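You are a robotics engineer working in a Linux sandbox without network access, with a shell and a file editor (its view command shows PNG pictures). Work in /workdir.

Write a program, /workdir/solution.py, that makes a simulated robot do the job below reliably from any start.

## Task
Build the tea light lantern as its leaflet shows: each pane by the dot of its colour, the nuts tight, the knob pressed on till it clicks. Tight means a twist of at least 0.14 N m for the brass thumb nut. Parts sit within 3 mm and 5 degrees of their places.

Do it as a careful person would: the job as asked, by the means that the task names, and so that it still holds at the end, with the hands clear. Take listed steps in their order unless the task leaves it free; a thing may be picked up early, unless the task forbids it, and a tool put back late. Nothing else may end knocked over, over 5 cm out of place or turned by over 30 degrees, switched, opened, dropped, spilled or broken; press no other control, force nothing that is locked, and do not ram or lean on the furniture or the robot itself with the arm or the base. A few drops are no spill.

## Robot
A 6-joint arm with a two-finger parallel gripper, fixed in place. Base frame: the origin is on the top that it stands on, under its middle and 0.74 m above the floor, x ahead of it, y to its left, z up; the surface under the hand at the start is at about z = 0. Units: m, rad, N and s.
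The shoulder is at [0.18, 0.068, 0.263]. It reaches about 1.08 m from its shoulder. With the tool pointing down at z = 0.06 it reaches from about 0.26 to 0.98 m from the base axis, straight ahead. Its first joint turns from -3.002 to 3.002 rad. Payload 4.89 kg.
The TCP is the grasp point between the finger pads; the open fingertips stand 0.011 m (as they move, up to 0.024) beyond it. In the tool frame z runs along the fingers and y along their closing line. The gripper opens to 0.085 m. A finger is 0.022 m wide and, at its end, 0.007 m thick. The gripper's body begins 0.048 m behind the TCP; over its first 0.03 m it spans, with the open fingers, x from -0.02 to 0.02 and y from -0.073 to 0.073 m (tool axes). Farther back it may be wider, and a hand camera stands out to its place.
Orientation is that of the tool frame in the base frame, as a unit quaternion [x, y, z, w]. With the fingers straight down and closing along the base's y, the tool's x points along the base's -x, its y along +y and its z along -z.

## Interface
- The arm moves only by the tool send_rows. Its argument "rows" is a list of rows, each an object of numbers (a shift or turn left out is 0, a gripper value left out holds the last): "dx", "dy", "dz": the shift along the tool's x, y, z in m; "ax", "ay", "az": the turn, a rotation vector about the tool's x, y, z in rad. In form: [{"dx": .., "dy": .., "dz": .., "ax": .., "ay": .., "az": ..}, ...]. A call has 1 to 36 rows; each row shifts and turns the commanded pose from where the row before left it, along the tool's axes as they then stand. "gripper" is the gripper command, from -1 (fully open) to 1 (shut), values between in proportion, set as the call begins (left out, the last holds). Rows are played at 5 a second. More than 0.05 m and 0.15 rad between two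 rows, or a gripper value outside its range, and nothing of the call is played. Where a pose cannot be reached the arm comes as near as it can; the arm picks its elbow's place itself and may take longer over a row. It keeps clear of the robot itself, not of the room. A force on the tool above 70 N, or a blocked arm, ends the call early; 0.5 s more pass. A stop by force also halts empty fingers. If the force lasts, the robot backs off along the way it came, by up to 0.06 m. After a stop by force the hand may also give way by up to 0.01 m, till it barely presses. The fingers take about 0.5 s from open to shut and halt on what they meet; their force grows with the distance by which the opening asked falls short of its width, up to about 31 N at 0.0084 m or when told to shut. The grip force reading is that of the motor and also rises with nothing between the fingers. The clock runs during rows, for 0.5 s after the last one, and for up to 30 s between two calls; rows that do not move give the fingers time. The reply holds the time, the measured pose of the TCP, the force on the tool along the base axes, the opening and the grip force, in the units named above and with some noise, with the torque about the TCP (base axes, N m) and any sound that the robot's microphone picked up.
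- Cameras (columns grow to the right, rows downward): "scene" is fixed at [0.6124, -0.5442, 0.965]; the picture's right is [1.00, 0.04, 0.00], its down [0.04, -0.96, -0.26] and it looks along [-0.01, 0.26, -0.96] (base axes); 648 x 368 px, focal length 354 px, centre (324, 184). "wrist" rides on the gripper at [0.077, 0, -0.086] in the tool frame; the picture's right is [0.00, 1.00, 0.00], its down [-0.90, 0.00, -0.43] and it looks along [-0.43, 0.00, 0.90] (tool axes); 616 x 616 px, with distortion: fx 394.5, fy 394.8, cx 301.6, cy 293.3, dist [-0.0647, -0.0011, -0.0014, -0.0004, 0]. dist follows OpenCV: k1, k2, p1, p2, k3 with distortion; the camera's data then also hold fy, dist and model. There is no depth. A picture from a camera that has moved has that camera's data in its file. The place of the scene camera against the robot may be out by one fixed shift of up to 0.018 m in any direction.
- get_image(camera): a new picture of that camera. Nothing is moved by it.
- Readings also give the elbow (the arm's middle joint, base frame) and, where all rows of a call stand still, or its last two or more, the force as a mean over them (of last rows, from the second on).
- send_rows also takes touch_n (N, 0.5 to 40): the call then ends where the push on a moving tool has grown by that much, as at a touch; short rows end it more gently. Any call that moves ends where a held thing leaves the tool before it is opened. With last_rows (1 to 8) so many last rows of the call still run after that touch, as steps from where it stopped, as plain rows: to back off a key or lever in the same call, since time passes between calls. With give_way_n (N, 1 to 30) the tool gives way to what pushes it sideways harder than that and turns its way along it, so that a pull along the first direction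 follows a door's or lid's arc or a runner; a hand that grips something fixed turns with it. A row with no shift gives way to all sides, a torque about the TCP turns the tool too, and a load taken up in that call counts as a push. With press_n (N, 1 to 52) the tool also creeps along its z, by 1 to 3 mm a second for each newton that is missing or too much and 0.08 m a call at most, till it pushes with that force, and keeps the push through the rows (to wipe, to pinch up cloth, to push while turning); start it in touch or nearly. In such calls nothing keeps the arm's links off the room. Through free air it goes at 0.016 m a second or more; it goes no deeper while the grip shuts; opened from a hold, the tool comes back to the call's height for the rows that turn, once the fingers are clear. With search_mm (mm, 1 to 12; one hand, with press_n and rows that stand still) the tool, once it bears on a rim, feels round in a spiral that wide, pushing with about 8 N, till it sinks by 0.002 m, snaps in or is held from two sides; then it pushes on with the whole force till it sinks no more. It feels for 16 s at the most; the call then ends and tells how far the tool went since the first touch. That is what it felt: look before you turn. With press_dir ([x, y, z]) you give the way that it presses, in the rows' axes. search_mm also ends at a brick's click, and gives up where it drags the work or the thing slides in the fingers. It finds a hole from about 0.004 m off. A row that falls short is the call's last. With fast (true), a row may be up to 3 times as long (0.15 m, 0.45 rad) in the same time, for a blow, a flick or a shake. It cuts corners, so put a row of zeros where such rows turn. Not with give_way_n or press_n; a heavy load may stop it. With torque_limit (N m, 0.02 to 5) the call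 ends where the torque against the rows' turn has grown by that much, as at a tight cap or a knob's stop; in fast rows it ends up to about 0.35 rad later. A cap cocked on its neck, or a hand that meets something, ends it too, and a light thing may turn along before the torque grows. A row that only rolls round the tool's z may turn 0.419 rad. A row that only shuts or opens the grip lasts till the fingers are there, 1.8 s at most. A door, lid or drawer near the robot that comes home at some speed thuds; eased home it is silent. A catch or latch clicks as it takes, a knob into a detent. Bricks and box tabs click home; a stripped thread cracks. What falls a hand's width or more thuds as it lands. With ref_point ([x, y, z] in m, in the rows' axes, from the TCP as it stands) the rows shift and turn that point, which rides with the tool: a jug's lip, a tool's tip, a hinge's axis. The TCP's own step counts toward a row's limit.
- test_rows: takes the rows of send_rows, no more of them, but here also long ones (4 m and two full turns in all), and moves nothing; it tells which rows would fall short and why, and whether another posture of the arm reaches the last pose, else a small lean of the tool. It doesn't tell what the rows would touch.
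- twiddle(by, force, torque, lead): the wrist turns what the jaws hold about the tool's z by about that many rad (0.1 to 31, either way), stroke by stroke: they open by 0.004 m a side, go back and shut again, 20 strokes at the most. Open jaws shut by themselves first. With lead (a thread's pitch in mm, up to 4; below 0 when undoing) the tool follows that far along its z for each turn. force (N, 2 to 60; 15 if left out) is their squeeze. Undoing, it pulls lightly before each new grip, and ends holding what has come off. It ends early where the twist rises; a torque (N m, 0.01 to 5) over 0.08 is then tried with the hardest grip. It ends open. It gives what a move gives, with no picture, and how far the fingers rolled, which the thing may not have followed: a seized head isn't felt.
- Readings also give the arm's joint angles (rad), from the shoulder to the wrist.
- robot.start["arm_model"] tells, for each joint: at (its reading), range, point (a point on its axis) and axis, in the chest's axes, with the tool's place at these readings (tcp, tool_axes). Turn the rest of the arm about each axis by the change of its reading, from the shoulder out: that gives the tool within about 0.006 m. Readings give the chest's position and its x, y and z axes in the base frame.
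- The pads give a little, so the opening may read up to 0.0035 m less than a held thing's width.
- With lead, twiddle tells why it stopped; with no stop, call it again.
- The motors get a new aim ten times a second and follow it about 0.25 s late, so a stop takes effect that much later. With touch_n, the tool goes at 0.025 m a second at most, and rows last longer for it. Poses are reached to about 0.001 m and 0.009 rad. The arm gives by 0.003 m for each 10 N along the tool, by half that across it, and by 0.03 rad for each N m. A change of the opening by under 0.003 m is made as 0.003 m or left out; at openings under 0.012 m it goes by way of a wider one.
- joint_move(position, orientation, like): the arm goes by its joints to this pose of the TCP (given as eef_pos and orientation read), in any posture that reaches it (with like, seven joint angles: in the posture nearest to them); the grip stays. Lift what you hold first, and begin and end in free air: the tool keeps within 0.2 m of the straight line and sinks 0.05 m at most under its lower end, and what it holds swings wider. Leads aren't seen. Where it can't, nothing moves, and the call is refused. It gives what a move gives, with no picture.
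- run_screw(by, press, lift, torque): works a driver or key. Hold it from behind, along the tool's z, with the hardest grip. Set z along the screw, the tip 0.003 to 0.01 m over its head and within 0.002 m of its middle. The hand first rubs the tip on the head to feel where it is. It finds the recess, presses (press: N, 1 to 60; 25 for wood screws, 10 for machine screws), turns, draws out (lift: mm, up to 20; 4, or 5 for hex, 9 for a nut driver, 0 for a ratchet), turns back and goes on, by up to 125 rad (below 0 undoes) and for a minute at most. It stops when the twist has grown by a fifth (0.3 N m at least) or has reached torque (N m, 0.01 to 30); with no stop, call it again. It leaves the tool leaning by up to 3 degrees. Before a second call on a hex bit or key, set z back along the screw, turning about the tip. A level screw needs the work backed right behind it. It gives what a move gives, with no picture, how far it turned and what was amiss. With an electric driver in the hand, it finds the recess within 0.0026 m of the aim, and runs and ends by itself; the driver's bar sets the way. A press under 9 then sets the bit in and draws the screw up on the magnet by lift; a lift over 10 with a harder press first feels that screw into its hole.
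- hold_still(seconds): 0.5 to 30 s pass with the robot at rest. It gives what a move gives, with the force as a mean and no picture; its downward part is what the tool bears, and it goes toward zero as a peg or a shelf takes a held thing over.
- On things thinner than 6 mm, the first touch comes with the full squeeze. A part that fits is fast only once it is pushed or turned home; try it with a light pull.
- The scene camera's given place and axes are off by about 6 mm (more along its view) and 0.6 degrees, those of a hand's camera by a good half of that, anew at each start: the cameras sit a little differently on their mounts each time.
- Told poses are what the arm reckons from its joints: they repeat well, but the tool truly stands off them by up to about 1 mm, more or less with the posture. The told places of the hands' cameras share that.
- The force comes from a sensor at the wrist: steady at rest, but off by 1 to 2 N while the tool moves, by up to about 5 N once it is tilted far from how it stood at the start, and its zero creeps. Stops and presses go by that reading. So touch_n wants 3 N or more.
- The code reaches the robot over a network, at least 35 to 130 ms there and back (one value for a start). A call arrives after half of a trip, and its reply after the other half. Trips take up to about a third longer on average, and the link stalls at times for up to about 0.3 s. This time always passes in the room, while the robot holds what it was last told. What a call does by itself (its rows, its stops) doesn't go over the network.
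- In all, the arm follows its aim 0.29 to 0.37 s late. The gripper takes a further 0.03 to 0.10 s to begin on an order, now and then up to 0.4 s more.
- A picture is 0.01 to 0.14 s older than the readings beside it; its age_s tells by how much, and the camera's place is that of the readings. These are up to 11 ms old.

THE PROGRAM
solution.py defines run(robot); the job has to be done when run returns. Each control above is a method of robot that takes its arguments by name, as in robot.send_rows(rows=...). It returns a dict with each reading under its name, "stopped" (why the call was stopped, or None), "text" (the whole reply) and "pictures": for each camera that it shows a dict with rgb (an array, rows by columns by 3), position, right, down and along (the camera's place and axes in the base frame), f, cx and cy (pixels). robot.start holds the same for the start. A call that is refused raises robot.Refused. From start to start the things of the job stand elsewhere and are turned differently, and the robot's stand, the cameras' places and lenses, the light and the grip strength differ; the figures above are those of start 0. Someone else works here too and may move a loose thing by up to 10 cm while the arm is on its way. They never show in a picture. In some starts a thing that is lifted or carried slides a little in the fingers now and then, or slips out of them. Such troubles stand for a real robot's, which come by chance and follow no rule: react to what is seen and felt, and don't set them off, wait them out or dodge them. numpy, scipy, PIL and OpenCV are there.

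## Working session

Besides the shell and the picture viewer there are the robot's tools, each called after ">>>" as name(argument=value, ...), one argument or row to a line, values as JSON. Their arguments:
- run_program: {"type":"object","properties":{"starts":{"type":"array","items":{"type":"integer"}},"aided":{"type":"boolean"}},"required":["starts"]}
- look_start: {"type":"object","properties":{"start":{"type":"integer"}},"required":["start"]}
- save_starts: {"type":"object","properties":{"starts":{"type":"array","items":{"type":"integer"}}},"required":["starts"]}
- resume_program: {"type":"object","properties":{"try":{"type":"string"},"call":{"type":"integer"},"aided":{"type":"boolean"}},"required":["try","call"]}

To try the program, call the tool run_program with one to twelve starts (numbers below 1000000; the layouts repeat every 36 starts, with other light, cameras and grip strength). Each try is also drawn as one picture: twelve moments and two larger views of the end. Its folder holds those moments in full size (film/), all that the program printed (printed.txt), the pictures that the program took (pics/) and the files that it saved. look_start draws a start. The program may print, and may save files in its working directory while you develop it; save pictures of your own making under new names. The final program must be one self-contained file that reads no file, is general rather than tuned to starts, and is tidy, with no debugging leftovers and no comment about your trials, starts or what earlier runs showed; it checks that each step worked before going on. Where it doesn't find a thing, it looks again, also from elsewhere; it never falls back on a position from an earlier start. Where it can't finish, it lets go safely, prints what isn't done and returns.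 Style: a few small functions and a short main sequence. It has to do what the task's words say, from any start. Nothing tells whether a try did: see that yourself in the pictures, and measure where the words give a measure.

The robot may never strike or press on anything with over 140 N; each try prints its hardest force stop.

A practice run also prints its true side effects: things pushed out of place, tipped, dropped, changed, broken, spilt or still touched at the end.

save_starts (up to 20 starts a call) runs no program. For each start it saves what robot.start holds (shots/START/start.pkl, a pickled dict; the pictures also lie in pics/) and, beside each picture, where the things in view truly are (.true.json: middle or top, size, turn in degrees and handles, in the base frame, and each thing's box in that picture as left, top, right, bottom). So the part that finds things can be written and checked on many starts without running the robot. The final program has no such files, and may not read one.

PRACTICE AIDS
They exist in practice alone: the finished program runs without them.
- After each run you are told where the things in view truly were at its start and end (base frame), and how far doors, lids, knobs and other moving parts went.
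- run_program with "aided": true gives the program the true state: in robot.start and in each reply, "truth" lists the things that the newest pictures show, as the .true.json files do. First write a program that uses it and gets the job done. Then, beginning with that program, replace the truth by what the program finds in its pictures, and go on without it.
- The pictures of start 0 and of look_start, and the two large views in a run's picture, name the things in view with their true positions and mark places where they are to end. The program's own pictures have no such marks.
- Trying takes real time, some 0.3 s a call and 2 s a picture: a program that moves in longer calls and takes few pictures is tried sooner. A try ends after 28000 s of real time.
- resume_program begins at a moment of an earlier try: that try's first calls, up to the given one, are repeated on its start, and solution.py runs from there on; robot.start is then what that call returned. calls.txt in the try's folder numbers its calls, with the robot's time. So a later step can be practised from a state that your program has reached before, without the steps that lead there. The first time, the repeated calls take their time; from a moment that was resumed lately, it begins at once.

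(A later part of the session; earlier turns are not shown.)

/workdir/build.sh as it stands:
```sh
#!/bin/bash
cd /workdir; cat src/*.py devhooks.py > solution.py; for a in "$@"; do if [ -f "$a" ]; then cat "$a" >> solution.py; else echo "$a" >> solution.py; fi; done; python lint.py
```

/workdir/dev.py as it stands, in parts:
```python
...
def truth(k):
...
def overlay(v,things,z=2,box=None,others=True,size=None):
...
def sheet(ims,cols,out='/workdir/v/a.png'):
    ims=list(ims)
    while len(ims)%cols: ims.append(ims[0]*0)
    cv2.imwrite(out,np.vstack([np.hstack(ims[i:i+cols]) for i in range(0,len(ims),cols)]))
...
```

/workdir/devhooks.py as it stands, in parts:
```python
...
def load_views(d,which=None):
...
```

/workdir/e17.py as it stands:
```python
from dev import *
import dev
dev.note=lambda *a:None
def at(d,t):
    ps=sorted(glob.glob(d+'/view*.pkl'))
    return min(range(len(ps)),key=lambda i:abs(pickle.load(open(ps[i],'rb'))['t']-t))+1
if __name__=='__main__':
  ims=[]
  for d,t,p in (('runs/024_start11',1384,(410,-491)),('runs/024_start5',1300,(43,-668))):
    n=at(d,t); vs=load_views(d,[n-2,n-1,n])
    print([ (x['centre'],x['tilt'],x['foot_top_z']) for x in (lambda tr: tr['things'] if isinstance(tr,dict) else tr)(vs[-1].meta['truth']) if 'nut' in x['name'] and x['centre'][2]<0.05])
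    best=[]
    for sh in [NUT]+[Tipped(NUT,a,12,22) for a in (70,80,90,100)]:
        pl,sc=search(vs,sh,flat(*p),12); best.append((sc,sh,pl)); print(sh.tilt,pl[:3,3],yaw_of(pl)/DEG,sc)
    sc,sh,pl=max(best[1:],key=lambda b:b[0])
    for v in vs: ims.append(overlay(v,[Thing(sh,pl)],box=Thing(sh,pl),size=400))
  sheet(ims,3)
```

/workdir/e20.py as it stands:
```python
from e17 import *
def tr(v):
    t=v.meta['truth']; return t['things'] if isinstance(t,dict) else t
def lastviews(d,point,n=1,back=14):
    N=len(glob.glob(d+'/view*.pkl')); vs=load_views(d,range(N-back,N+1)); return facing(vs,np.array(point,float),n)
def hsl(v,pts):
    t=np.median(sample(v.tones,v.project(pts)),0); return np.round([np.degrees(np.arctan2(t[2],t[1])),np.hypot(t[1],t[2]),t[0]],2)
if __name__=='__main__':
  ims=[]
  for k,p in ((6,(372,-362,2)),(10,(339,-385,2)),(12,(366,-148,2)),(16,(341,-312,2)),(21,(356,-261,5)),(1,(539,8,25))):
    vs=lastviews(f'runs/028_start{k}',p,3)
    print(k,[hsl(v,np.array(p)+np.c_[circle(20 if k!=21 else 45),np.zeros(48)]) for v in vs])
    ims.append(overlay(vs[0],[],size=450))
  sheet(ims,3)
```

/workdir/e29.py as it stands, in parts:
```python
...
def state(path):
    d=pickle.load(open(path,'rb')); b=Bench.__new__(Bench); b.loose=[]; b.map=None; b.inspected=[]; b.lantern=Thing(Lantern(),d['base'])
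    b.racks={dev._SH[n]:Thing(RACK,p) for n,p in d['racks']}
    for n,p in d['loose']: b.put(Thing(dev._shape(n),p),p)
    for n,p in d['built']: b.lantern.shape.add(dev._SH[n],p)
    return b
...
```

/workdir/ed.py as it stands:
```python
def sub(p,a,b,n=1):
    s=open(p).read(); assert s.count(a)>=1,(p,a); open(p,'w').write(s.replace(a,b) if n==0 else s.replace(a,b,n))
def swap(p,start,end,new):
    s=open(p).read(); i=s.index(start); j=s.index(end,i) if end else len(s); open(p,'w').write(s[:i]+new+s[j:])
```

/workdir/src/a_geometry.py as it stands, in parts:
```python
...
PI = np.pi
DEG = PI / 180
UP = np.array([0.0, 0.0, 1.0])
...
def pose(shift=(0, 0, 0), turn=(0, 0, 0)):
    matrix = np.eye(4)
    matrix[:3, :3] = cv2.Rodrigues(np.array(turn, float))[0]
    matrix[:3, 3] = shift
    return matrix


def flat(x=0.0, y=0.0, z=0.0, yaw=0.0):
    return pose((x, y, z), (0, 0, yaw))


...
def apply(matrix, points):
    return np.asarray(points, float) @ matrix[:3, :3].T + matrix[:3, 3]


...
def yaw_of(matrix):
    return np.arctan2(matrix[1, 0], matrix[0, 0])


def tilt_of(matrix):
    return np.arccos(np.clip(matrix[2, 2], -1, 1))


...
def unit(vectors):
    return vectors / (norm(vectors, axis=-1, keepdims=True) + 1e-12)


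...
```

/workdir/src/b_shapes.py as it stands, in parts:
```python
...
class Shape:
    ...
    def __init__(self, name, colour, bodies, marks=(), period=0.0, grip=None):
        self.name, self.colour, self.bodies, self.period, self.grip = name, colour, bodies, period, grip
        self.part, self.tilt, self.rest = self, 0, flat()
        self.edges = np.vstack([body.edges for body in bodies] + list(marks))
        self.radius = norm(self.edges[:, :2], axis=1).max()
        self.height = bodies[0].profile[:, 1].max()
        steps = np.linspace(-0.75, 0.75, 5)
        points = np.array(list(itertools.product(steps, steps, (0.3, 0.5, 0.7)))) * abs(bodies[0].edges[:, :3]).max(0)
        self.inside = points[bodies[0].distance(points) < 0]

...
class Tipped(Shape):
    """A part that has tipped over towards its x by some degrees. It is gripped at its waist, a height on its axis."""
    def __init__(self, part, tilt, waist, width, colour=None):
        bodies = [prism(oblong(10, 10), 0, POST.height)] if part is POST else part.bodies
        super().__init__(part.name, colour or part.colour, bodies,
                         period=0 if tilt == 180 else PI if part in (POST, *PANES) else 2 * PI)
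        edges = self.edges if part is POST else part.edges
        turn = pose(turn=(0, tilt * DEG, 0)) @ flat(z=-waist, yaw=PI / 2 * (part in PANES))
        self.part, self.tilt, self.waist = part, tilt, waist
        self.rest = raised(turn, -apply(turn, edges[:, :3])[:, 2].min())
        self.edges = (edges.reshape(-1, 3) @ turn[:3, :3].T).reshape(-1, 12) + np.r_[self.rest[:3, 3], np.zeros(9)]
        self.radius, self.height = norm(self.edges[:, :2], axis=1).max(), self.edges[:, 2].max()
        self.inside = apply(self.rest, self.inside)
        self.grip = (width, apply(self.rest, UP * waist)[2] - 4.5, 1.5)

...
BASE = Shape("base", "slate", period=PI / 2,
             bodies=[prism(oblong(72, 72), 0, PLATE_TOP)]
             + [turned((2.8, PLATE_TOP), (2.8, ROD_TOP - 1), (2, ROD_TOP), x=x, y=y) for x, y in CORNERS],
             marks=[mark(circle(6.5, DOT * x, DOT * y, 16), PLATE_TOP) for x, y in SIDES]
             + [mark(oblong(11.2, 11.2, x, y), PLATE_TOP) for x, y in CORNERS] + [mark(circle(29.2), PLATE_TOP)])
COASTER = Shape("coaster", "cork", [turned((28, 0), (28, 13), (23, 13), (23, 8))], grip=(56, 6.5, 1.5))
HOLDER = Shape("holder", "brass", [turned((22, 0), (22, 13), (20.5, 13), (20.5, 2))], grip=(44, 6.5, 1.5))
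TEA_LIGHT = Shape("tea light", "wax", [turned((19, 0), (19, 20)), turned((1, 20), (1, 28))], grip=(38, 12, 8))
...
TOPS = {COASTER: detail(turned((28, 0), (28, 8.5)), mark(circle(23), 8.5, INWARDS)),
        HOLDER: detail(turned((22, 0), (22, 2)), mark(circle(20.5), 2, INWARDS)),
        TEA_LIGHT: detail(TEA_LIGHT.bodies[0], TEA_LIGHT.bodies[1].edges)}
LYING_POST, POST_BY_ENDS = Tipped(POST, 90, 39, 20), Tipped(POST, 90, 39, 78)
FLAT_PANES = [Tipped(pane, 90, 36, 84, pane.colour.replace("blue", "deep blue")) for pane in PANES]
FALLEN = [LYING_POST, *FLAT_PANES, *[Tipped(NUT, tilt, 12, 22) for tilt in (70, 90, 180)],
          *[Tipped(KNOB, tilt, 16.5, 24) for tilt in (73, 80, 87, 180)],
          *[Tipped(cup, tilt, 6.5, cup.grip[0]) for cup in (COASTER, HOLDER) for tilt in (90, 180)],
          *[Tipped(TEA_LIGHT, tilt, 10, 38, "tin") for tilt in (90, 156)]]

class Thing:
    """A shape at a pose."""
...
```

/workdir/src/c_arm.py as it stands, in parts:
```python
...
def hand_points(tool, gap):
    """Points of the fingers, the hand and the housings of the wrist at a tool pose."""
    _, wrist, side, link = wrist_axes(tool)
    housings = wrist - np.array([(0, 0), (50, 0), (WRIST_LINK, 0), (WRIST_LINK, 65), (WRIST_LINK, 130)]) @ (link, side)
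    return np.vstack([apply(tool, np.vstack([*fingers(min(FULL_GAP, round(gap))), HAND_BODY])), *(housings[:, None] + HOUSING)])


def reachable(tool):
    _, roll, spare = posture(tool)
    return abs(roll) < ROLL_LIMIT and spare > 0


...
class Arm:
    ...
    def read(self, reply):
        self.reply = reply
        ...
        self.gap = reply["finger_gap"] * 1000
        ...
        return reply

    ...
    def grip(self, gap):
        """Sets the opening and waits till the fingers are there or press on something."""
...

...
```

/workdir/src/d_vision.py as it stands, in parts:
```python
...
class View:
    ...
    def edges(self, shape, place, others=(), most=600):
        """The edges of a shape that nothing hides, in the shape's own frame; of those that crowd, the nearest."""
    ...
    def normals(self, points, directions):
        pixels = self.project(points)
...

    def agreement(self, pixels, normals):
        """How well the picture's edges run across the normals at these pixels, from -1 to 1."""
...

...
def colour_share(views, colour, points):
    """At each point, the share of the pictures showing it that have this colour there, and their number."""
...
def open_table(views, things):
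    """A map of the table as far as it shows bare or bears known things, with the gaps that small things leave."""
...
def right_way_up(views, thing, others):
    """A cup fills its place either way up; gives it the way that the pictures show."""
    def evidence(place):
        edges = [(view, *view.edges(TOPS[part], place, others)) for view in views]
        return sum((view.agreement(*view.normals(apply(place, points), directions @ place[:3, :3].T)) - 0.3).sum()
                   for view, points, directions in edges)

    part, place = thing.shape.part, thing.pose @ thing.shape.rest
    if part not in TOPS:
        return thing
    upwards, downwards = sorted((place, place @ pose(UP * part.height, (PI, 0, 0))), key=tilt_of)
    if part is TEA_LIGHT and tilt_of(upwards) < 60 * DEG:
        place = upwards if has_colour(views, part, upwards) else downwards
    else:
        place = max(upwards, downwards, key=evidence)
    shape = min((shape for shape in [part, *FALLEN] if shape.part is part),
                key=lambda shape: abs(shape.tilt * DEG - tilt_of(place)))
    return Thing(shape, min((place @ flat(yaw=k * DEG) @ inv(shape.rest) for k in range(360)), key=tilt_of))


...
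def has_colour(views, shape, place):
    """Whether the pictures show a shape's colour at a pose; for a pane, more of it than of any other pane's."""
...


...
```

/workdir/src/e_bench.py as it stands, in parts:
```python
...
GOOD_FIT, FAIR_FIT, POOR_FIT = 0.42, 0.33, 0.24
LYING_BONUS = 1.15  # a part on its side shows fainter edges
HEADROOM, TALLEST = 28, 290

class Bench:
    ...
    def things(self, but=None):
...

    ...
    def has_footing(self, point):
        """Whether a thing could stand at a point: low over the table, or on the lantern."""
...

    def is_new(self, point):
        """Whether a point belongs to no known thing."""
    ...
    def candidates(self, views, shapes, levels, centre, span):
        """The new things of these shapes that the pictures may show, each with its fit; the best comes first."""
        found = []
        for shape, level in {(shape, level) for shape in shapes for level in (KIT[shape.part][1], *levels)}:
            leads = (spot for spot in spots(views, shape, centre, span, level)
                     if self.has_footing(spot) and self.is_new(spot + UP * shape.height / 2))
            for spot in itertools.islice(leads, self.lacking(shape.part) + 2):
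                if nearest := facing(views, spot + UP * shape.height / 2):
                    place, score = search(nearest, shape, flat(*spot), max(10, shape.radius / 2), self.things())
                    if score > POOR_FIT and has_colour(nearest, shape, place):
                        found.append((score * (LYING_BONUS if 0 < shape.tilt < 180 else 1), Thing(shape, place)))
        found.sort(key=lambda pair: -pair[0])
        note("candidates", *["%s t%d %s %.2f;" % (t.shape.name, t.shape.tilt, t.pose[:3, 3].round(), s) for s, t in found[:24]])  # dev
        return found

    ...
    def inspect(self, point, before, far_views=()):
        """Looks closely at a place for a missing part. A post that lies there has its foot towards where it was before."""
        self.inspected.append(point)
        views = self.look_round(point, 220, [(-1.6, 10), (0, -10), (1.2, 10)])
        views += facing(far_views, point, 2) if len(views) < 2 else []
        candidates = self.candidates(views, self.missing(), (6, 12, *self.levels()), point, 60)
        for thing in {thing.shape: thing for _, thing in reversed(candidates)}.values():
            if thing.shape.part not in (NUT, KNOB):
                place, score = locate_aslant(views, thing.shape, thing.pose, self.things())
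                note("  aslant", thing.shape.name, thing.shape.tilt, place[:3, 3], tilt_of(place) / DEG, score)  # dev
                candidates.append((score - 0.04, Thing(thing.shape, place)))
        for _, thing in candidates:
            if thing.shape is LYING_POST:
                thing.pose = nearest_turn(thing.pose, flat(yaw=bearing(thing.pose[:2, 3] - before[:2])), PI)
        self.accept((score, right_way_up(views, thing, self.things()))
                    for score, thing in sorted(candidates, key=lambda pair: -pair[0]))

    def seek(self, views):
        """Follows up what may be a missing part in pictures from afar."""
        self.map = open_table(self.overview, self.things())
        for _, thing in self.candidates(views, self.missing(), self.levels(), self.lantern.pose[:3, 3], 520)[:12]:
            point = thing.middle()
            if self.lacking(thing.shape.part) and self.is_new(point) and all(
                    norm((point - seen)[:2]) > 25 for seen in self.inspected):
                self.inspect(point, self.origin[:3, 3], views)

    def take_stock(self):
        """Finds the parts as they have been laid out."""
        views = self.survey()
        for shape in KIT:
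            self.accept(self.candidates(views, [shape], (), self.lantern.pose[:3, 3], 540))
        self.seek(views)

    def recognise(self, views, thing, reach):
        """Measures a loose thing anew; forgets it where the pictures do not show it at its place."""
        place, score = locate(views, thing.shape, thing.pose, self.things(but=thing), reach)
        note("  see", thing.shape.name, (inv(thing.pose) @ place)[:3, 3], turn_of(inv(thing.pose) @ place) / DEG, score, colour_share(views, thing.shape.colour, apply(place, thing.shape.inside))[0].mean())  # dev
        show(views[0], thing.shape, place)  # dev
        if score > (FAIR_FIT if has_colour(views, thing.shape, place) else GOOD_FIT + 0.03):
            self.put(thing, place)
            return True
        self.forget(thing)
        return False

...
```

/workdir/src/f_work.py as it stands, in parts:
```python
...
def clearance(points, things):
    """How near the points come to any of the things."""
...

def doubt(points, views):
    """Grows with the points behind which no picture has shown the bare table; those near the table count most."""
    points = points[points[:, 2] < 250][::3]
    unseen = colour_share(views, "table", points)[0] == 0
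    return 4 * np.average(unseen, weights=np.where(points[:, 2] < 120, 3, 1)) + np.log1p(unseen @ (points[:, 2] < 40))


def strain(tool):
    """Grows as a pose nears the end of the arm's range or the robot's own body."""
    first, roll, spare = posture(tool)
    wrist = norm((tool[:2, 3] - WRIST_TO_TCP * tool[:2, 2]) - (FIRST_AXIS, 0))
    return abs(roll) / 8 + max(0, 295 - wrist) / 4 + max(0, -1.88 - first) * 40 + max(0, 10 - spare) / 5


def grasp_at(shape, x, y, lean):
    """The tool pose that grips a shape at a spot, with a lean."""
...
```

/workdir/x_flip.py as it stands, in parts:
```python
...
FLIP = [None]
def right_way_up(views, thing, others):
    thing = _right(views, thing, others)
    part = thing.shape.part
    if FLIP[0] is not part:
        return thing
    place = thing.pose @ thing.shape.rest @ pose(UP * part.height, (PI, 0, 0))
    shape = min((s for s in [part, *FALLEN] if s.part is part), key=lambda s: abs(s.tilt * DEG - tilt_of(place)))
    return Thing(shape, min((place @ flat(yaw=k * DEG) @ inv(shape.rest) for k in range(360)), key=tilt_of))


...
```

```bash
cd /workdir && cat > fl.sh <<'E'
for d in runs/$1_start*; do echo "== ${d#*_start}"; grep -E "FLIP|TROUBLE|SLIP|  top |^ *[0-9]* grasp (coaster|holder|tea)|accept (coaster|holder|tea)" $d/log.txt | awk '$1>45' | sed -E 's/\[[^]]*\]//g; s/posture//; s/ way.*//; s/tea light/tea/; s/TROUBLE the/!/; s/ from its place//; s/(accept [a-z]+ [0-9]+) [-0-9. ]+ /\1 /; s/lean ([0-9]+)\.[0-9]+/L\1/; s/coaster/co/; s/holder/ho/; s/accept/acc/; s/grasp/gr/' | tr -s ' ' | cut -c1-40 | tr '\n' ';'; echo; done
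E
bash fl.sh 032; awk '$1>=130 && $1<=260' runs/032_start24/log.txt | grep -E "see coaster|truth|closed|TROUBLE" | cut -c1-150
```

```text
== 19
 82 gr co 180 L36; 141 acc co 90 0.76; 141 gr co 90 L48; 212 acc co 180 0.68; 212 gr co 180 L48; 280 acc co 180 0.71; 280 FLIPPED co; 310 acc co 0 0.68; 310 gr co 0 L0; 369 top 0.12; 371 gr ho 180 L36; 393 ! fingers met something beside the ; 421 acc ho 0 0.78; 421 gr ho 0 L0; 476 top 0.22; 479 gr tea 180 L48; 537 acc tea 90 0.59; 537 gr tea 90 L42; 611 acc tea 0 0.80; 611 FLIPPED tea; 649 acc tea 156 0.79; 649 gr tea 156 L36; 712 acc tea 90 0.59; 712 gr tea 90 L42; 791 acc tea 0 0.74; 791 gr tea 0 L0;
== 24
 70 gr co 180 L48; 159 acc co 90 0.72; 159 gr co 90 L48; 224 acc co 0 0.65; 224 FLIPPED co; 255 acc co 180 0.64; 255 gr co 180 L48; 325 acc co 90 0.77; 325 gr co 90 L42; 358 ! co has gone; 380 acc co 90 0.76; 380 gr co 90 L42; 412 ! co has gone; 434 acc co 90 0.77; 434 gr co 90 L42; 467 ! co has gone; 489 acc co 90 0.77; 489 gr co 90 L42; 520 ! co has gone; 542 acc co 90 0.79; 542 gr co 90 L42; 574 ! co has gone; 596 acc co 90 0.78; 596 gr co 90 L42; 629 ! co has gone; 651 acc co 90 0.78; 651 gr co 90 L42; 687 ! co has gone;
== 3
 103 SLIP nut at 17.00 16.30 0.10; 103 ! nut slipped out of the fingers; 149 SLIP nut at 17.00 16.30 0.00; 149 ! nut slipped out of the fingers; 189 gr co 180 L48; 255 acc co 90 0.74; 255 gr co 90 L54; 288 ! co has gone; 312 acc co 90 0.71; 312 gr co 90 L48; 383 acc co 0 0.72; 383 gr co 0 L0; 435 top 0.44; 438 gr ho 180 L30; 497 acc ho 180 0.77; 497 gr ho 180 L48; 567 acc ho 90 0.87; 567 gr ho 90 L48; 646 acc ho 180 0.78; 646 FLIPPED ho; 683 acc ho 0 0.78; 683 gr ho 0 L0; 756 top 0.44; 758 gr tea 180 L30; 817 acc tea 90 0.67; 817 gr tea 90 L48; 887 acc tea 0 0.74; 887 FLIPPED tea; 938 acc tea 156 0.73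; 938 gr tea 156 L22; 970 ! fingers did not close on the tea ;1242 acc tea 90 0.42;1242 gr tea 90 L42;1276 ! tea has gone;1345 acc tea 156 0.62;1345 gr tea 156 L48;1386 ! fingers met something beside the ;1397 gr tea 156 L48;1408 ! fingers met something beside the ;1420 gr tea 156 L48;1431 ! fingers met something beside the ;1442 gr tea 156 L6;1457 ! tea has gone;1459 TROUBLE no tea was found;
== 31
 110 acc co 90 0.61; 110 gr co 90 L48; 174 acc co 0 0.66; 174 FLIPPED co; 208 acc co 180 0.63; 208 gr co 180 L48; 278 acc co 90 0.71; 278 gr co 90 L42; 345 acc co 0 0.71; 345 gr co 0 L0; 400 top -0.10; 403 gr ho 180 L36; 462 acc ho 90 0.83; 462 gr ho 90 L48; 510 SLIP ho at 39.00 39.70 0.00; 510 ! ho slipped out of the fingers; 538 acc ho 0 0.79; 538 gr ho 0 L0; 587 top -0.20; 590 gr tea 180 L30; 653 acc tea 90 0.58; 653 gr tea 90 L42; 691 ! tea has gone; 718 acc tea 90 0.65; 718 gr tea 90 L48; 798 acc tea 0 0.74; 798 gr tea 0 L0;
== 9
 132 gr co 180 L48; 190 acc co 90 0.76; 190 gr co 90 L48; 219 ! co has gone; 243 acc co 90 0.75; 243 gr co 90 L42; 273 ! co has gone; 296 acc co 90 0.74; 296 gr co 90 L42; 326 ! co has gone; 349 acc co 90 0.75; 349 gr co 90 L42; 380 ! co has gone; 403 acc co 90 0.78; 403 gr co 90 L42; 432 ! co has gone; 455 acc co 90 0.77; 455 gr co 90 L42; 485 ! co has gone; 508 acc co 90 0.77; 508 gr co 90 L42; 538 ! co has gone;
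 180   see coaster [-0.17 0.10 -0.00] [-0.00 -0.00 1.72] 0.55 1.00
 189   see coaster [0.81 0.25 0.00] [0.00 -0.00 -1.41] 0.39 0.60
 190   closed 56 51.00 55.30 18.60
```

```bash
cd /workdir && awk '$1>=325 && $1<=415' runs/032_start24/log.txt | cut -c1-150;  awk '$1>=190 && $1<=220' runs/032_start9/log.txt | cut -c1-150; awk '$1>=653 && $1<=692' runs/032_start31/log.txt | cut -c1-150; awk '$1>=935 && $1<=1010' runs/032_start3/log.txt | cut -c1-150; python - <<'E'
from e20 import *
ims=[]
for r,t,key in (('032_start24',358,'coaster'),('032_start9',219,'coaster'),('032_start31',691,'white'),('032_start3',969,'white')):
    d='runs/'+r; n=at(d,t); vs=load_views(d,[n-1,n])
    for v in vs:
        th=[x for x in v.things if x.shape.part in TOPS and x.shape.tilt]; print([(x['centre'],x['tilt'],x['yaw']) for x in tr(v) if key in x['name']],[(x.pose[:3,3],yaw_of(x.pose)/DEG) for x in th])
        ims.append(overlay(v,th,size=380))
sheet(ims,4)
E
```

```text
 325 candidates coaster t90 [ 343. -361.    0.] 0.77; coaster t90 [ 344. -361.    6.] 0.58; coaster t90 [ 345. -360.   12.] 0.35; coaster t90 [ 346. -
 325   aslant coaster 90 [346.0 -361.4 0.48] 5.79 0.69
 325 accept coaster 90 [343.1 -361.3 0.00] 90.91 0.77
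 325 grasp coaster 90 [342.9 -348.0 38.3] posture [-1.00 0.44 559.7] lean 42.00 way 3 opening 74 hold x 15.72
 348   see coaster [-1.60 -0.09 -0.00] [0.00 -0.00 0.20] 0.38 0.92
 358   see coaster [-0.43 0.15 0.00] [0.00 -0.00 -6.07] 0.37 0.00
 358 TROUBLE the coaster has gone from its place
 367 candidates coaster t90 [ 343. -362.    0.] 0.76; coaster t90 [ 342. -361.   20.] 0.44;
 380 candidates coaster t90 [ 343. -361.    0.] 0.76; coaster t90 [ 342. -361.    6.] 0.56; coaster t90 [ 343. -360.   12.] 0.39; coaster t90 [ 339. -
 380   aslant coaster 90 [361.9 -361.5 7.52] 41.83 0.69
 380 accept coaster 90 [343.2 -361.5 0.00] 90.53 0.76
 380 grasp coaster 90 [343.0 -348.1 38.3] posture [-0.99 0.44 558.9] lean 42.00 way 3 opening 74 hold x 15.72
 404   see coaster [-1.23 0.04 -0.00] [0.00 -0.00 0.23] 0.40 0.95
 412   see coaster [-0.02 0.24 -0.00] [0.00 -0.00 0.69] 0.39 0.00
 412 TROUBLE the coaster has gone from its place
 190 candidates coaster t90 [368. 366.   0.] 0.76; coaster t90 [368. 366.   6.] 0.57; coaster t90 [369. 363.  12.] 0.44; coaster t90 [366. 367.  20.] 
 190   aslant coaster 90 [376.2 358.5 2.40] 23.35 0.68
 190 accept coaster 90 [367.8 365.8 0.00] 44.36 0.76
 190 grasp coaster 90 [378.4 376.2 36.8] posture [0.64 -0.09 220.5] lean 48.00 way 3 opening 74 hold x -17.46
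 211   see coaster [0.13 -0.03 -0.00] [0.00 -0.00 0.31] 0.52 1.00
 219   see coaster [-1.15 -0.16 -0.00] [0.00 0.00 0.02] 0.33 0.70
 219 TROUBLE the coaster has gone from its place
 653 candidates tea light t90 [ 534. -495.    0.] 0.58; tea light t90 [ 533. -498.    6.] 0.39; tea light t156 [ 537. -497.    0.] 0.39; tea light t15
 653   aslant tea light 90 [534.8 -506.2 3.01] 36.35 0.51
 653   aslant tea light 156 [539.5 -498.1 2.59] 17.57 0.36
 653 accept tea light 90 [534.0 -494.9 0.00] 2.93 0.58
 653 grasp tea light 90 [549.3 -494.1 31.4] posture [-0.81 -0.71 97.0] lean 42.00 way 3 opening 56 hold x -9.70
 684   see tea light [0.53 -3.96 -0.00] [-0.00 -0.00 2.22] 0.41 0.86
 691   see tea light [0.44 3.94 0.00] [0.00 -0.00 -2.74] 0.44 1.00
 691 TROUBLE the tea light has gone from its place
 938 candidates tea light t156 [ 406. -377.    0.] 0.63; tea light t156 [ 406. -374.    6.] 0.60; tea light t156 [ 406. -375.   12.] 0.44; tea light t
 938   aslant tea light 156 [397.2 -371.1 1.73] 23.57 0.77
 938 accept tea light 156 [397.6 -379.1 1.60] 39.12 0.73
 938 grasp tea light 156 [408.0 -370.7 34.0] posture [-0.90 -0.01 406.2] lean 22.43 way 3 opening 56 hold x -0.00
 958   see tea light [0.25 0.01 0.00] [1.02 0.02 -4.77] 0.66 0.87
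 968   see tea light [-0.57 0.42 -0.19] [2.04 -0.03 1.23] 0.56 0.78
 969   closed 38 34.00 42.20 17.70
 970 TROUBLE the fingers did not close on the tea light as they should
 978   see post [-0.14 -0.25 0.00] [0.00 0.00 0.17] 0.66 0.95
 978   see nut [0.09 0.16 0.00] [0.00 0.00 0.00] 0.65 0.97
 978   see nut [-0.15 -0.23 0.00] [0.00 0.00 -2.13] 0.47 1.00
 978   see nut [0.01 -0.16 0.00] [0.00 0.00 0.19] 0.61 0.98
 978 candidates
1000 candidates tea light t156 [174. 178.  20.] 0.38; tea light t156 [224. 261.   0.] 0.35; tea light t156 [176. 183.   0.] 0.34; tea light t156 [230.
1000     no view of [173.9 177.6 36.9] 220 -0.80
[([0.343, -0.362, 0.028], 90, 1.0)] [(array([ 343.12, -361.31,    0.  ]), np.float64(90.91377021019377))]
[([0.343, -0.362, 0.028], 90, 1.0)] [(array([ 343.23, -362.9 ,    0.  ]), np.float64(91.11544505845154))]
[([0.368, 0.366, 0.028], 90, 135.0)] [(array([367.84, 365.82,   0.  ]), np.float64(44.363884652112056))]
[([0.368, 0.366, 0.028], 90, 135.0)] [(array([367.95, 365.89,  -0.  ]), np.float64(44.6745574375851))]
[([0.531, -0.495, 0.019], 90, 93.0)] [(array([ 534.05, -494.92,    0.  ]), np.float64(2.9342467585748317))]
[([0.531, -0.495, 0.019], 90, 93.0)] [(array([ 534.78, -498.85,   -0.  ]), np.float64(5.153399782525672))]
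[([0.403, -0.375, 0.014], 180, 129.0)] [(array([ 397.64, -379.15,    1.6 ]), np.float64(39.12114507630077))]
[([0.403, -0.375, 0.014], 180, 129.0)] [(array([ 397.81, -378.99,    1.5 ]), np.float64(33.96202408469432))]
```

View /workdir/v/a.png

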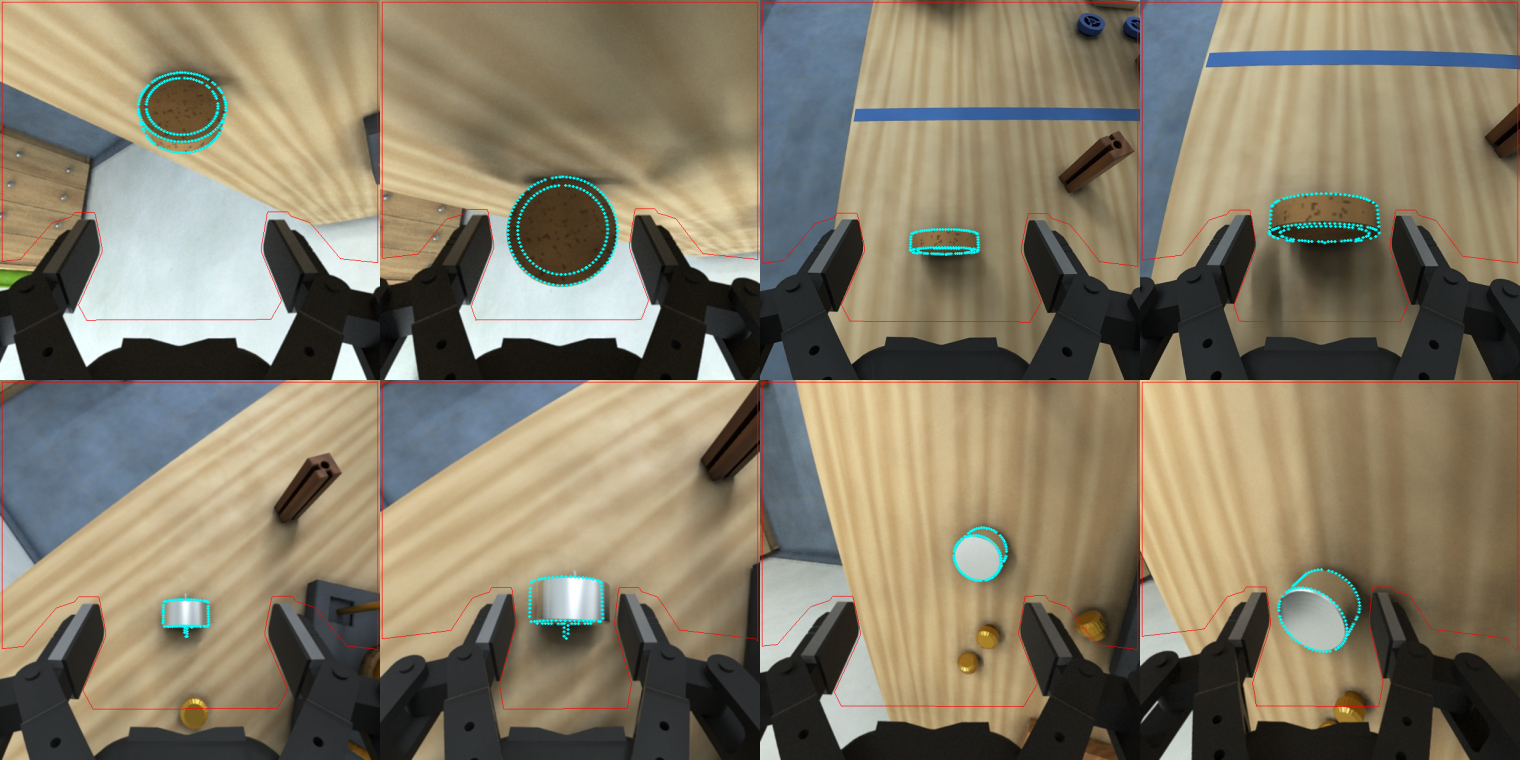

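```bash
cd /workdir && cat > e32.py <<'E'
from e20 import *
ims=[]
for r,t,key in (('032_start24',325,'coaster'),('032_start31',278,'coaster'),('032_start3',567,'holder')):
    d='runs/'+r; n=at(d,t); vs=load_views(d,range(n-2,n+2)); th=[x for x in vs[-1].things if x.shape.part in TOPS and x.shape.tilt][0]; part=th.shape.part
    P=th.pose@th.shape.rest
    for v in vs[:3]:
        o=[]
        for p in (P,P@pose(UP*part.height,(PI,0,0))):
            pts,dd=v.edges(TOPS[part],p); a=v.agreement(*v.normals(apply(p,pts),dd@p[:3,:3].T))
            o.append((round(np.degrees(np.arcsin(unit((inv(p)@v.pose)[:3,3])[2]))),len(a),round(float(a.mean()),2) if len(a) else None))
        print(r,o); ims.append(overlay(v,[Thing(TOPS[part],P),Thing(TOPS[part],P@pose(UP*part.height,(PI,0,0)))],box=th,size=260,others=False))
sheet(ims,3)
d='runs/032_start3'
for p in sorted(glob.glob(d+'/view*.pkl')):
    m=pickle.load(open(p,'rb')); t=m['truth']; t=t['things'] if isinstance(t,dict) else t
    x=[(x['centre'],x['tilt']) for x in t or [] if 'white' in x['name']]
    if m['t']>960 and m['t']<1100: print(round(m['t']),x,end=';')
E
python e32.py; grep -E "grasp tea" runs/032_start3/log.txt | cut -c1-70
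```

```text
032_start24 [(19, 28, -0.04), (-16, 0, None)]
032_start24 [(7, 25, 0.42), (-4, 0, None)]
032_start24 [(-2, 0, None), (5, 29, -0.1)]
032_start31 [(20, 28, 0.68), (-18, 0, None)]
032_start31 [(-4, 0, None), (7, 28, 0.33)]
032_start31 [(-6, 0, None), (9, 25, 0.37)]
032_start3 [(-17, 0, None), (20, 24, 0.27)]
032_start3 [(7, 22, -0.06), (-4, 0, None)]
032_start3 [(25, 25, 0.25), (-22, 0, None)]
968 [([0.403, -0.375, 0.014], 180)];974 [([0.415, -0.34, -0.015], 180)];978 [([0.422, -0.314, -0.014], 180)];984 [([0.435, -0.271, -0.016], 180)];987 [([0.439, -0.249, -0.015], 180)];989 [([0.441, -0.236, -0.014], 180)];991 [([0.445, -0.226, -0.014], 180)];993 [([0.448, -0.213, -0.017], 180)];996 [([0.453, -0.194, -0.016], 180)];998 [([0.456, -0.186, -0.017], 180)];1000 [([0.466, -0.17, -0.022], 168)];1025 [([0.47, -0.174, -0.022], 168)];1028 [([0.471, -0.174, -0.022], 168)];1036 [([0.472, -0.176, -0.022], 168)];1072 [([0.478, -0.182, -0.022], 168)];1075 [([0.479, -0.183, -0.022], 168)];1078 [([0.479, -0.183, -0.022], 168)]; 758 grasp tea light 180 [482.1 -123.9 26.7] posture [-0.47 -0.41 359.
 817 grasp tea light 90 [349.2 -353.8 29.7] posture [-0.88 -0.66 318.0
 938 grasp tea light 156 [408.0 -370.7 34.0] posture [-0.90 -0.01 406.
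1242 grasp tea light 90 [234.5 266.6 31.4] posture [0.64 -0.11 427.2] 
1345 grasp tea light 156 [26.1 286.4 47.6] posture [1.77 -0.87 523.0] 
1397 grasp tea light 156 [21.9 289.4 47.6] posture [1.81 -0.99 539.9] 
1420 grasp tea light 156 [21.9 289.1 47.6] posture [1.81 -0.99 539.9] 
1442 grasp tea light 156 [39.1 288.4 55.0] posture [1.19 -0.27 622.6] 
```

View /workdir/v/a.png

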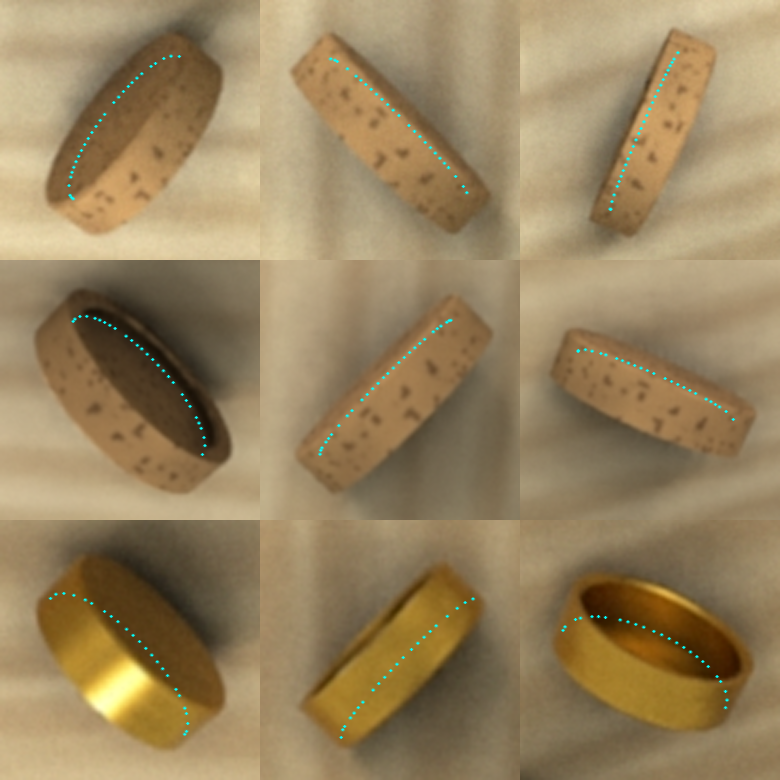

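```bash
cd /workdir && python - <<'E'
from ed import *
B='src/b_shapes.py'; D='src/d_vision.py'; Ee='src/e_bench.py'
sub(D,'''    if part is TEA_LIGHT and tilt_of(upwards) < 60 * DEG:
        place = upwards if has_colour(views, part, upwards) else downwards
    else:
        place = max(upwards, downwards, key=evidence)
''','''    on_side = tilt_of(upwards) > 60 * DEG
    if on_side == (part is TEA_LIGHT):
        place = max(upwards, downwards, key=evidence)
    elif part is TEA_LIGHT:
        place = upwards if has_colour(views, part, upwards) else downwards
''')
sub(B,'''          *[Tipped(cup, tilt, 6.5, cup.grip[0]) for cup in (COASTER, HOLDER) for tilt in (90, 180)],
''','''          *[Tipped(cup, 180, 6.5, cup.grip[0]) for cup in (COASTER, HOLDER)],
''')
sub(B,'''FALLEN = [LYING_POST, *FLAT_PANES,''','''WHEELS = [Tipped(cup, 90, 6.5, cup.grip[0]) for cup in (COASTER, HOLDER)]
FALLEN = [LYING_POST, *FLAT_PANES, *WHEELS,''')
sub(Ee,'''        """Looks closely at a place for a missing part. A post that lies there has its foot towards where it was before."""''',
'''        """Looks closely at a place for a missing part.

        Where no picture tells its ends apart, a part on its side has its foot towards where it was before.
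        """''')
sub(Ee,"if thing.shape is LYING_POST:","if thing.shape in (LYING_POST, *WHEELS):")
sub(Ee,'''                     if self.has_footing(spot) and self.is_new(spot + UP * shape.height / 2))''',
'''                     if norm((spot - self.lantern.pose[:3, 3])[:2]) < WORK_AREA and self.has_footing(spot)
                     and self.is_new(spot + UP * shape.height / 2))''')
sub(Ee,"HEADROOM, TALLEST = 28, 290","HEADROOM, TALLEST, WORK_AREA = 28, 290, 560")
sub(Ee,"self.lantern.pose[:3, 3], 520)","self.lantern.pose[:3, 3], WORK_AREA)")
sub(Ee,"self.lantern.pose[:3, 3], 540)","self.lantern.pose[:3, 3], WORK_AREA)")
sub(Ee,"LYING_BONUS = 1.15  # a part on its side shows fainter edges\n","")
sub(Ee,"score * (LYING_BONUS if 0 < shape.tilt < 180 else 1)","score / shape.contrast")
sub(Ee,"        if score > (FAIR_FIT if has_colour","        if score / thing.shape.contrast > (FAIR_FIT if has_colour")
sub(B,"self.part, self.tilt, self.rest = self, 0, flat()","self.part, self.tilt, self.rest, self.contrast = self, 0, flat(), 1.0")
sub(B,"        self.part, self.tilt, self.waist = part, tilt, waist\n","        self.part, self.tilt, self.waist = part, tilt, waist\n        self.contrast = 0.87 if 0 < tilt < 180 else 1.0  # a part on its side shows fainter edges\n")
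E
cat > e33.py <<'E'
from dev import *
m=[]
for k in range(36):
    T=truth(k); b=[t for t in T if t.shape is BASE]
    if b: m.append(max((round(norm((t.pose-b[0].pose)[:2,3])),k,t.shape.name) for t in T))
print(sorted(m)[-6:])
E
python e33.py; grep -l "met something beside" runs/0[12]*/log.txt | while read f; do echo "$f $(grep 'met something beside' $f | sed 's/TROUBLE the fingers met something beside//' | tr -s ' ' | tr '\n' ';' | cut -c1-80)"; done | tail -22
```

```text
[(419, 32, 'post'), (421, 19, 'frame'), (422, 22, 'holder'), (436, 15, 'post'), (438, 13, 'holder'), (444, 33, 'post')]
runs/019_start0/log.txt  79 the coaster; 98 the coaster;
runs/020_start15/log.txt  770 the nut; 797 the nut;
runs/024_start3/log.txt  786 the nut;
runs/025_start49/log.txt  171 the holder;
runs/028_start21/log.txt  830 the green pane;
runs/029_start23/log.txt  470 the tea light; 500 the tea light;
runs/029_start30/log.txt  234 the nut; 262 the nut;
```

```bash
cd /workdir && cat > e34.py <<'E'
from e29 import *
def full(path):
    b=state(path); d=pickle.load(open(path,'rb')); here=os.path.dirname(path); b.seat=d['seat']; b.bumps=[]
    b.overview=[load_views(s or here,[k])[0] for s,k in d['overview']]; b.map=open_table(b.overview,b.things()); return b
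if __name__=='__main__':
    b=full('runs/031_start13/cp_01.pkl'); t=[t for t in b.loose if t.shape is HOLDER][0]; others=b.things(but=t)
    for yaw in range(0,360,30):
        tool=t.pose@flat(yaw=yaw*DEG)@grasp_at(HOLDER,0,0,0); p=hand_points(tool,62); low=p[p[:,2]<160]
        sh=colour_share(b.overview,'table',low)[0]
        print(yaw,reachable(tool),round(doubt(p,b.overview),2),round(strain(tool),2),round(clearance(p,others),1),'unseen',(sh==0).sum(),'<.35',(sh<.35).sum(),'mean',sh.mean().round(2),'foot',(colour_share(b.overview,'table',low*(1,1,0))[0]<.3).mean().round(2))
    xs=np.arange(-200,200,1.0); ims=[]
    for z in (0,60,100):
        g=np.dstack([*np.meshgrid(373+xs,xs),np.full((400,400),z)]); ims.append(cv2.cvtColor(np.uint8(255*colour_share(b.overview,'table',g)[0])[::-1],cv2.COLOR_GRAY2BGR))
    sheet(ims,3)
E
python e34.py
```

```text
0 True 1.66 0.06 30.0 unseen 524 <.35 624 mean 0.58 foot 0.27
30 True 1.95 0.12 17.2 unseen 634 <.35 640 mean 0.57 foot 0.3
60 True 2.0 0.19 9.8 unseen 689 <.35 696 mean 0.54 foot 0.29
90 True 1.61 0.25 13.2 unseen 488 <.35 488 mean 0.62 foot 0.26
120 True 1.66 0.32 27.6 unseen 474 <.35 563 mean 0.56 foot 0.52
150 False 1.88 0.38 30.0 unseen 622 <.35 820 mean 0.49 foot 0.55
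180 True 1.79 0.34 30.0 unseen 586 <.35 686 mean 0.55 foot 0.31
210 True 2.01 0.27 17.2 unseen 655 <.35 661 mean 0.56 foot 0.31
240 True 2.01 0.21 9.8 unseen 680 <.35 686 mean 0.55 foot 0.3
270 True 1.59 0.14 13.2 unseen 510 <.35 511 mean 0.61 foot 0.31
300 True 1.58 0.08 27.6 unseen 467 <.35 556 mean 0.56 foot 0.56
330 True 1.71 0.01 30.0 unseen 534 <.35 732 mean 0.53 foot 0.56
```

View /workdir/v/a.png

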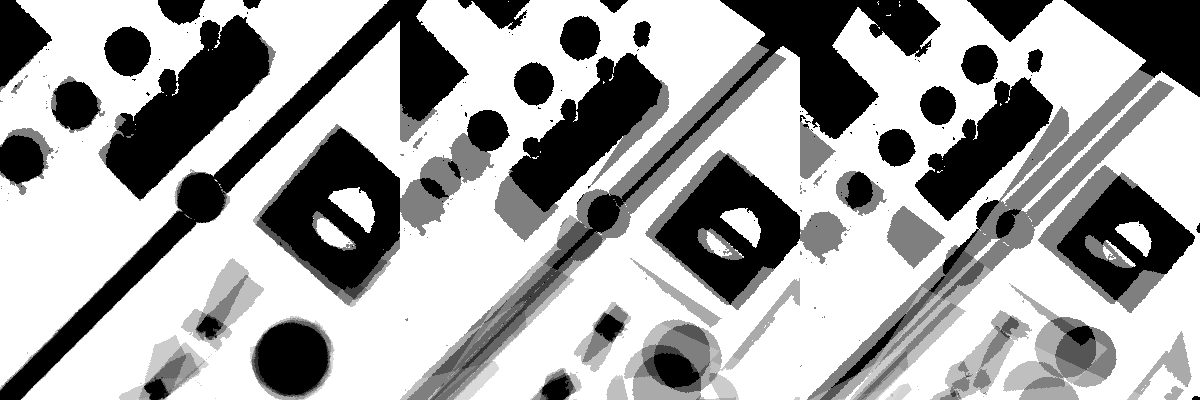

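```bash
cd /workdir && python - <<'E'
from ed import *
F='src/f_work.py'
swap(F,'def doubt(','def strain(','''def doubt(points, views):
    """Grows with the points behind and under which no picture has shown the bare table; the low ones count most."""
    points = points[points[:, 2] < 250][::3]
    heights = points[:, 2]
    unseen, covered = colour_share(views, "table", np.array([points, points * (1, 1, 0)]))[0] == 0
    return (4 * np.average(unseen, weights=np.where(heights < 120, 3, 1)) + 4 * covered[heights < 160].mean()
            + np.log1p(unseen @ (heights < 40)))


''')
E
python - <<'E'
import re
s=open('/workdir/x_flip.py').read()
s=s.replace("    if FLIP[0] is not part:","    if FLIP[0] is not part or thing.shape in WHEELS:")
open('/workdir/x_flip.py','w').write(s)
E
python e34.py | cut -c1-30 | tr '\n' ';'; ./build.sh x_flip.py DEV_BY=1 DEV_MOST=10 DEV_STOP=3
```

```text
0 True 2.79 0.06 30.0 unseen 5;30 True 3.14 0.12 17.2 unseen ;60 True 3.16 0.19 9.8 unseen 6;90 True 2.68 0.25 13.2 unseen ;120 True 3.74 0.32 27.6 unseen;150 False 4.08 0.38 30.0 unsee;180 True 3.07 0.34 30.0 unseen;210 True 3.23 0.27 17.2 unseen;240 True 3.2 0.21 9.8 unseen 6;270 True 2.84 0.14 13.2 unseen;300 True 3.81 0.08 27.6 unseen;330 True 3.96 0.01 30.0 unseen;unused []
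```

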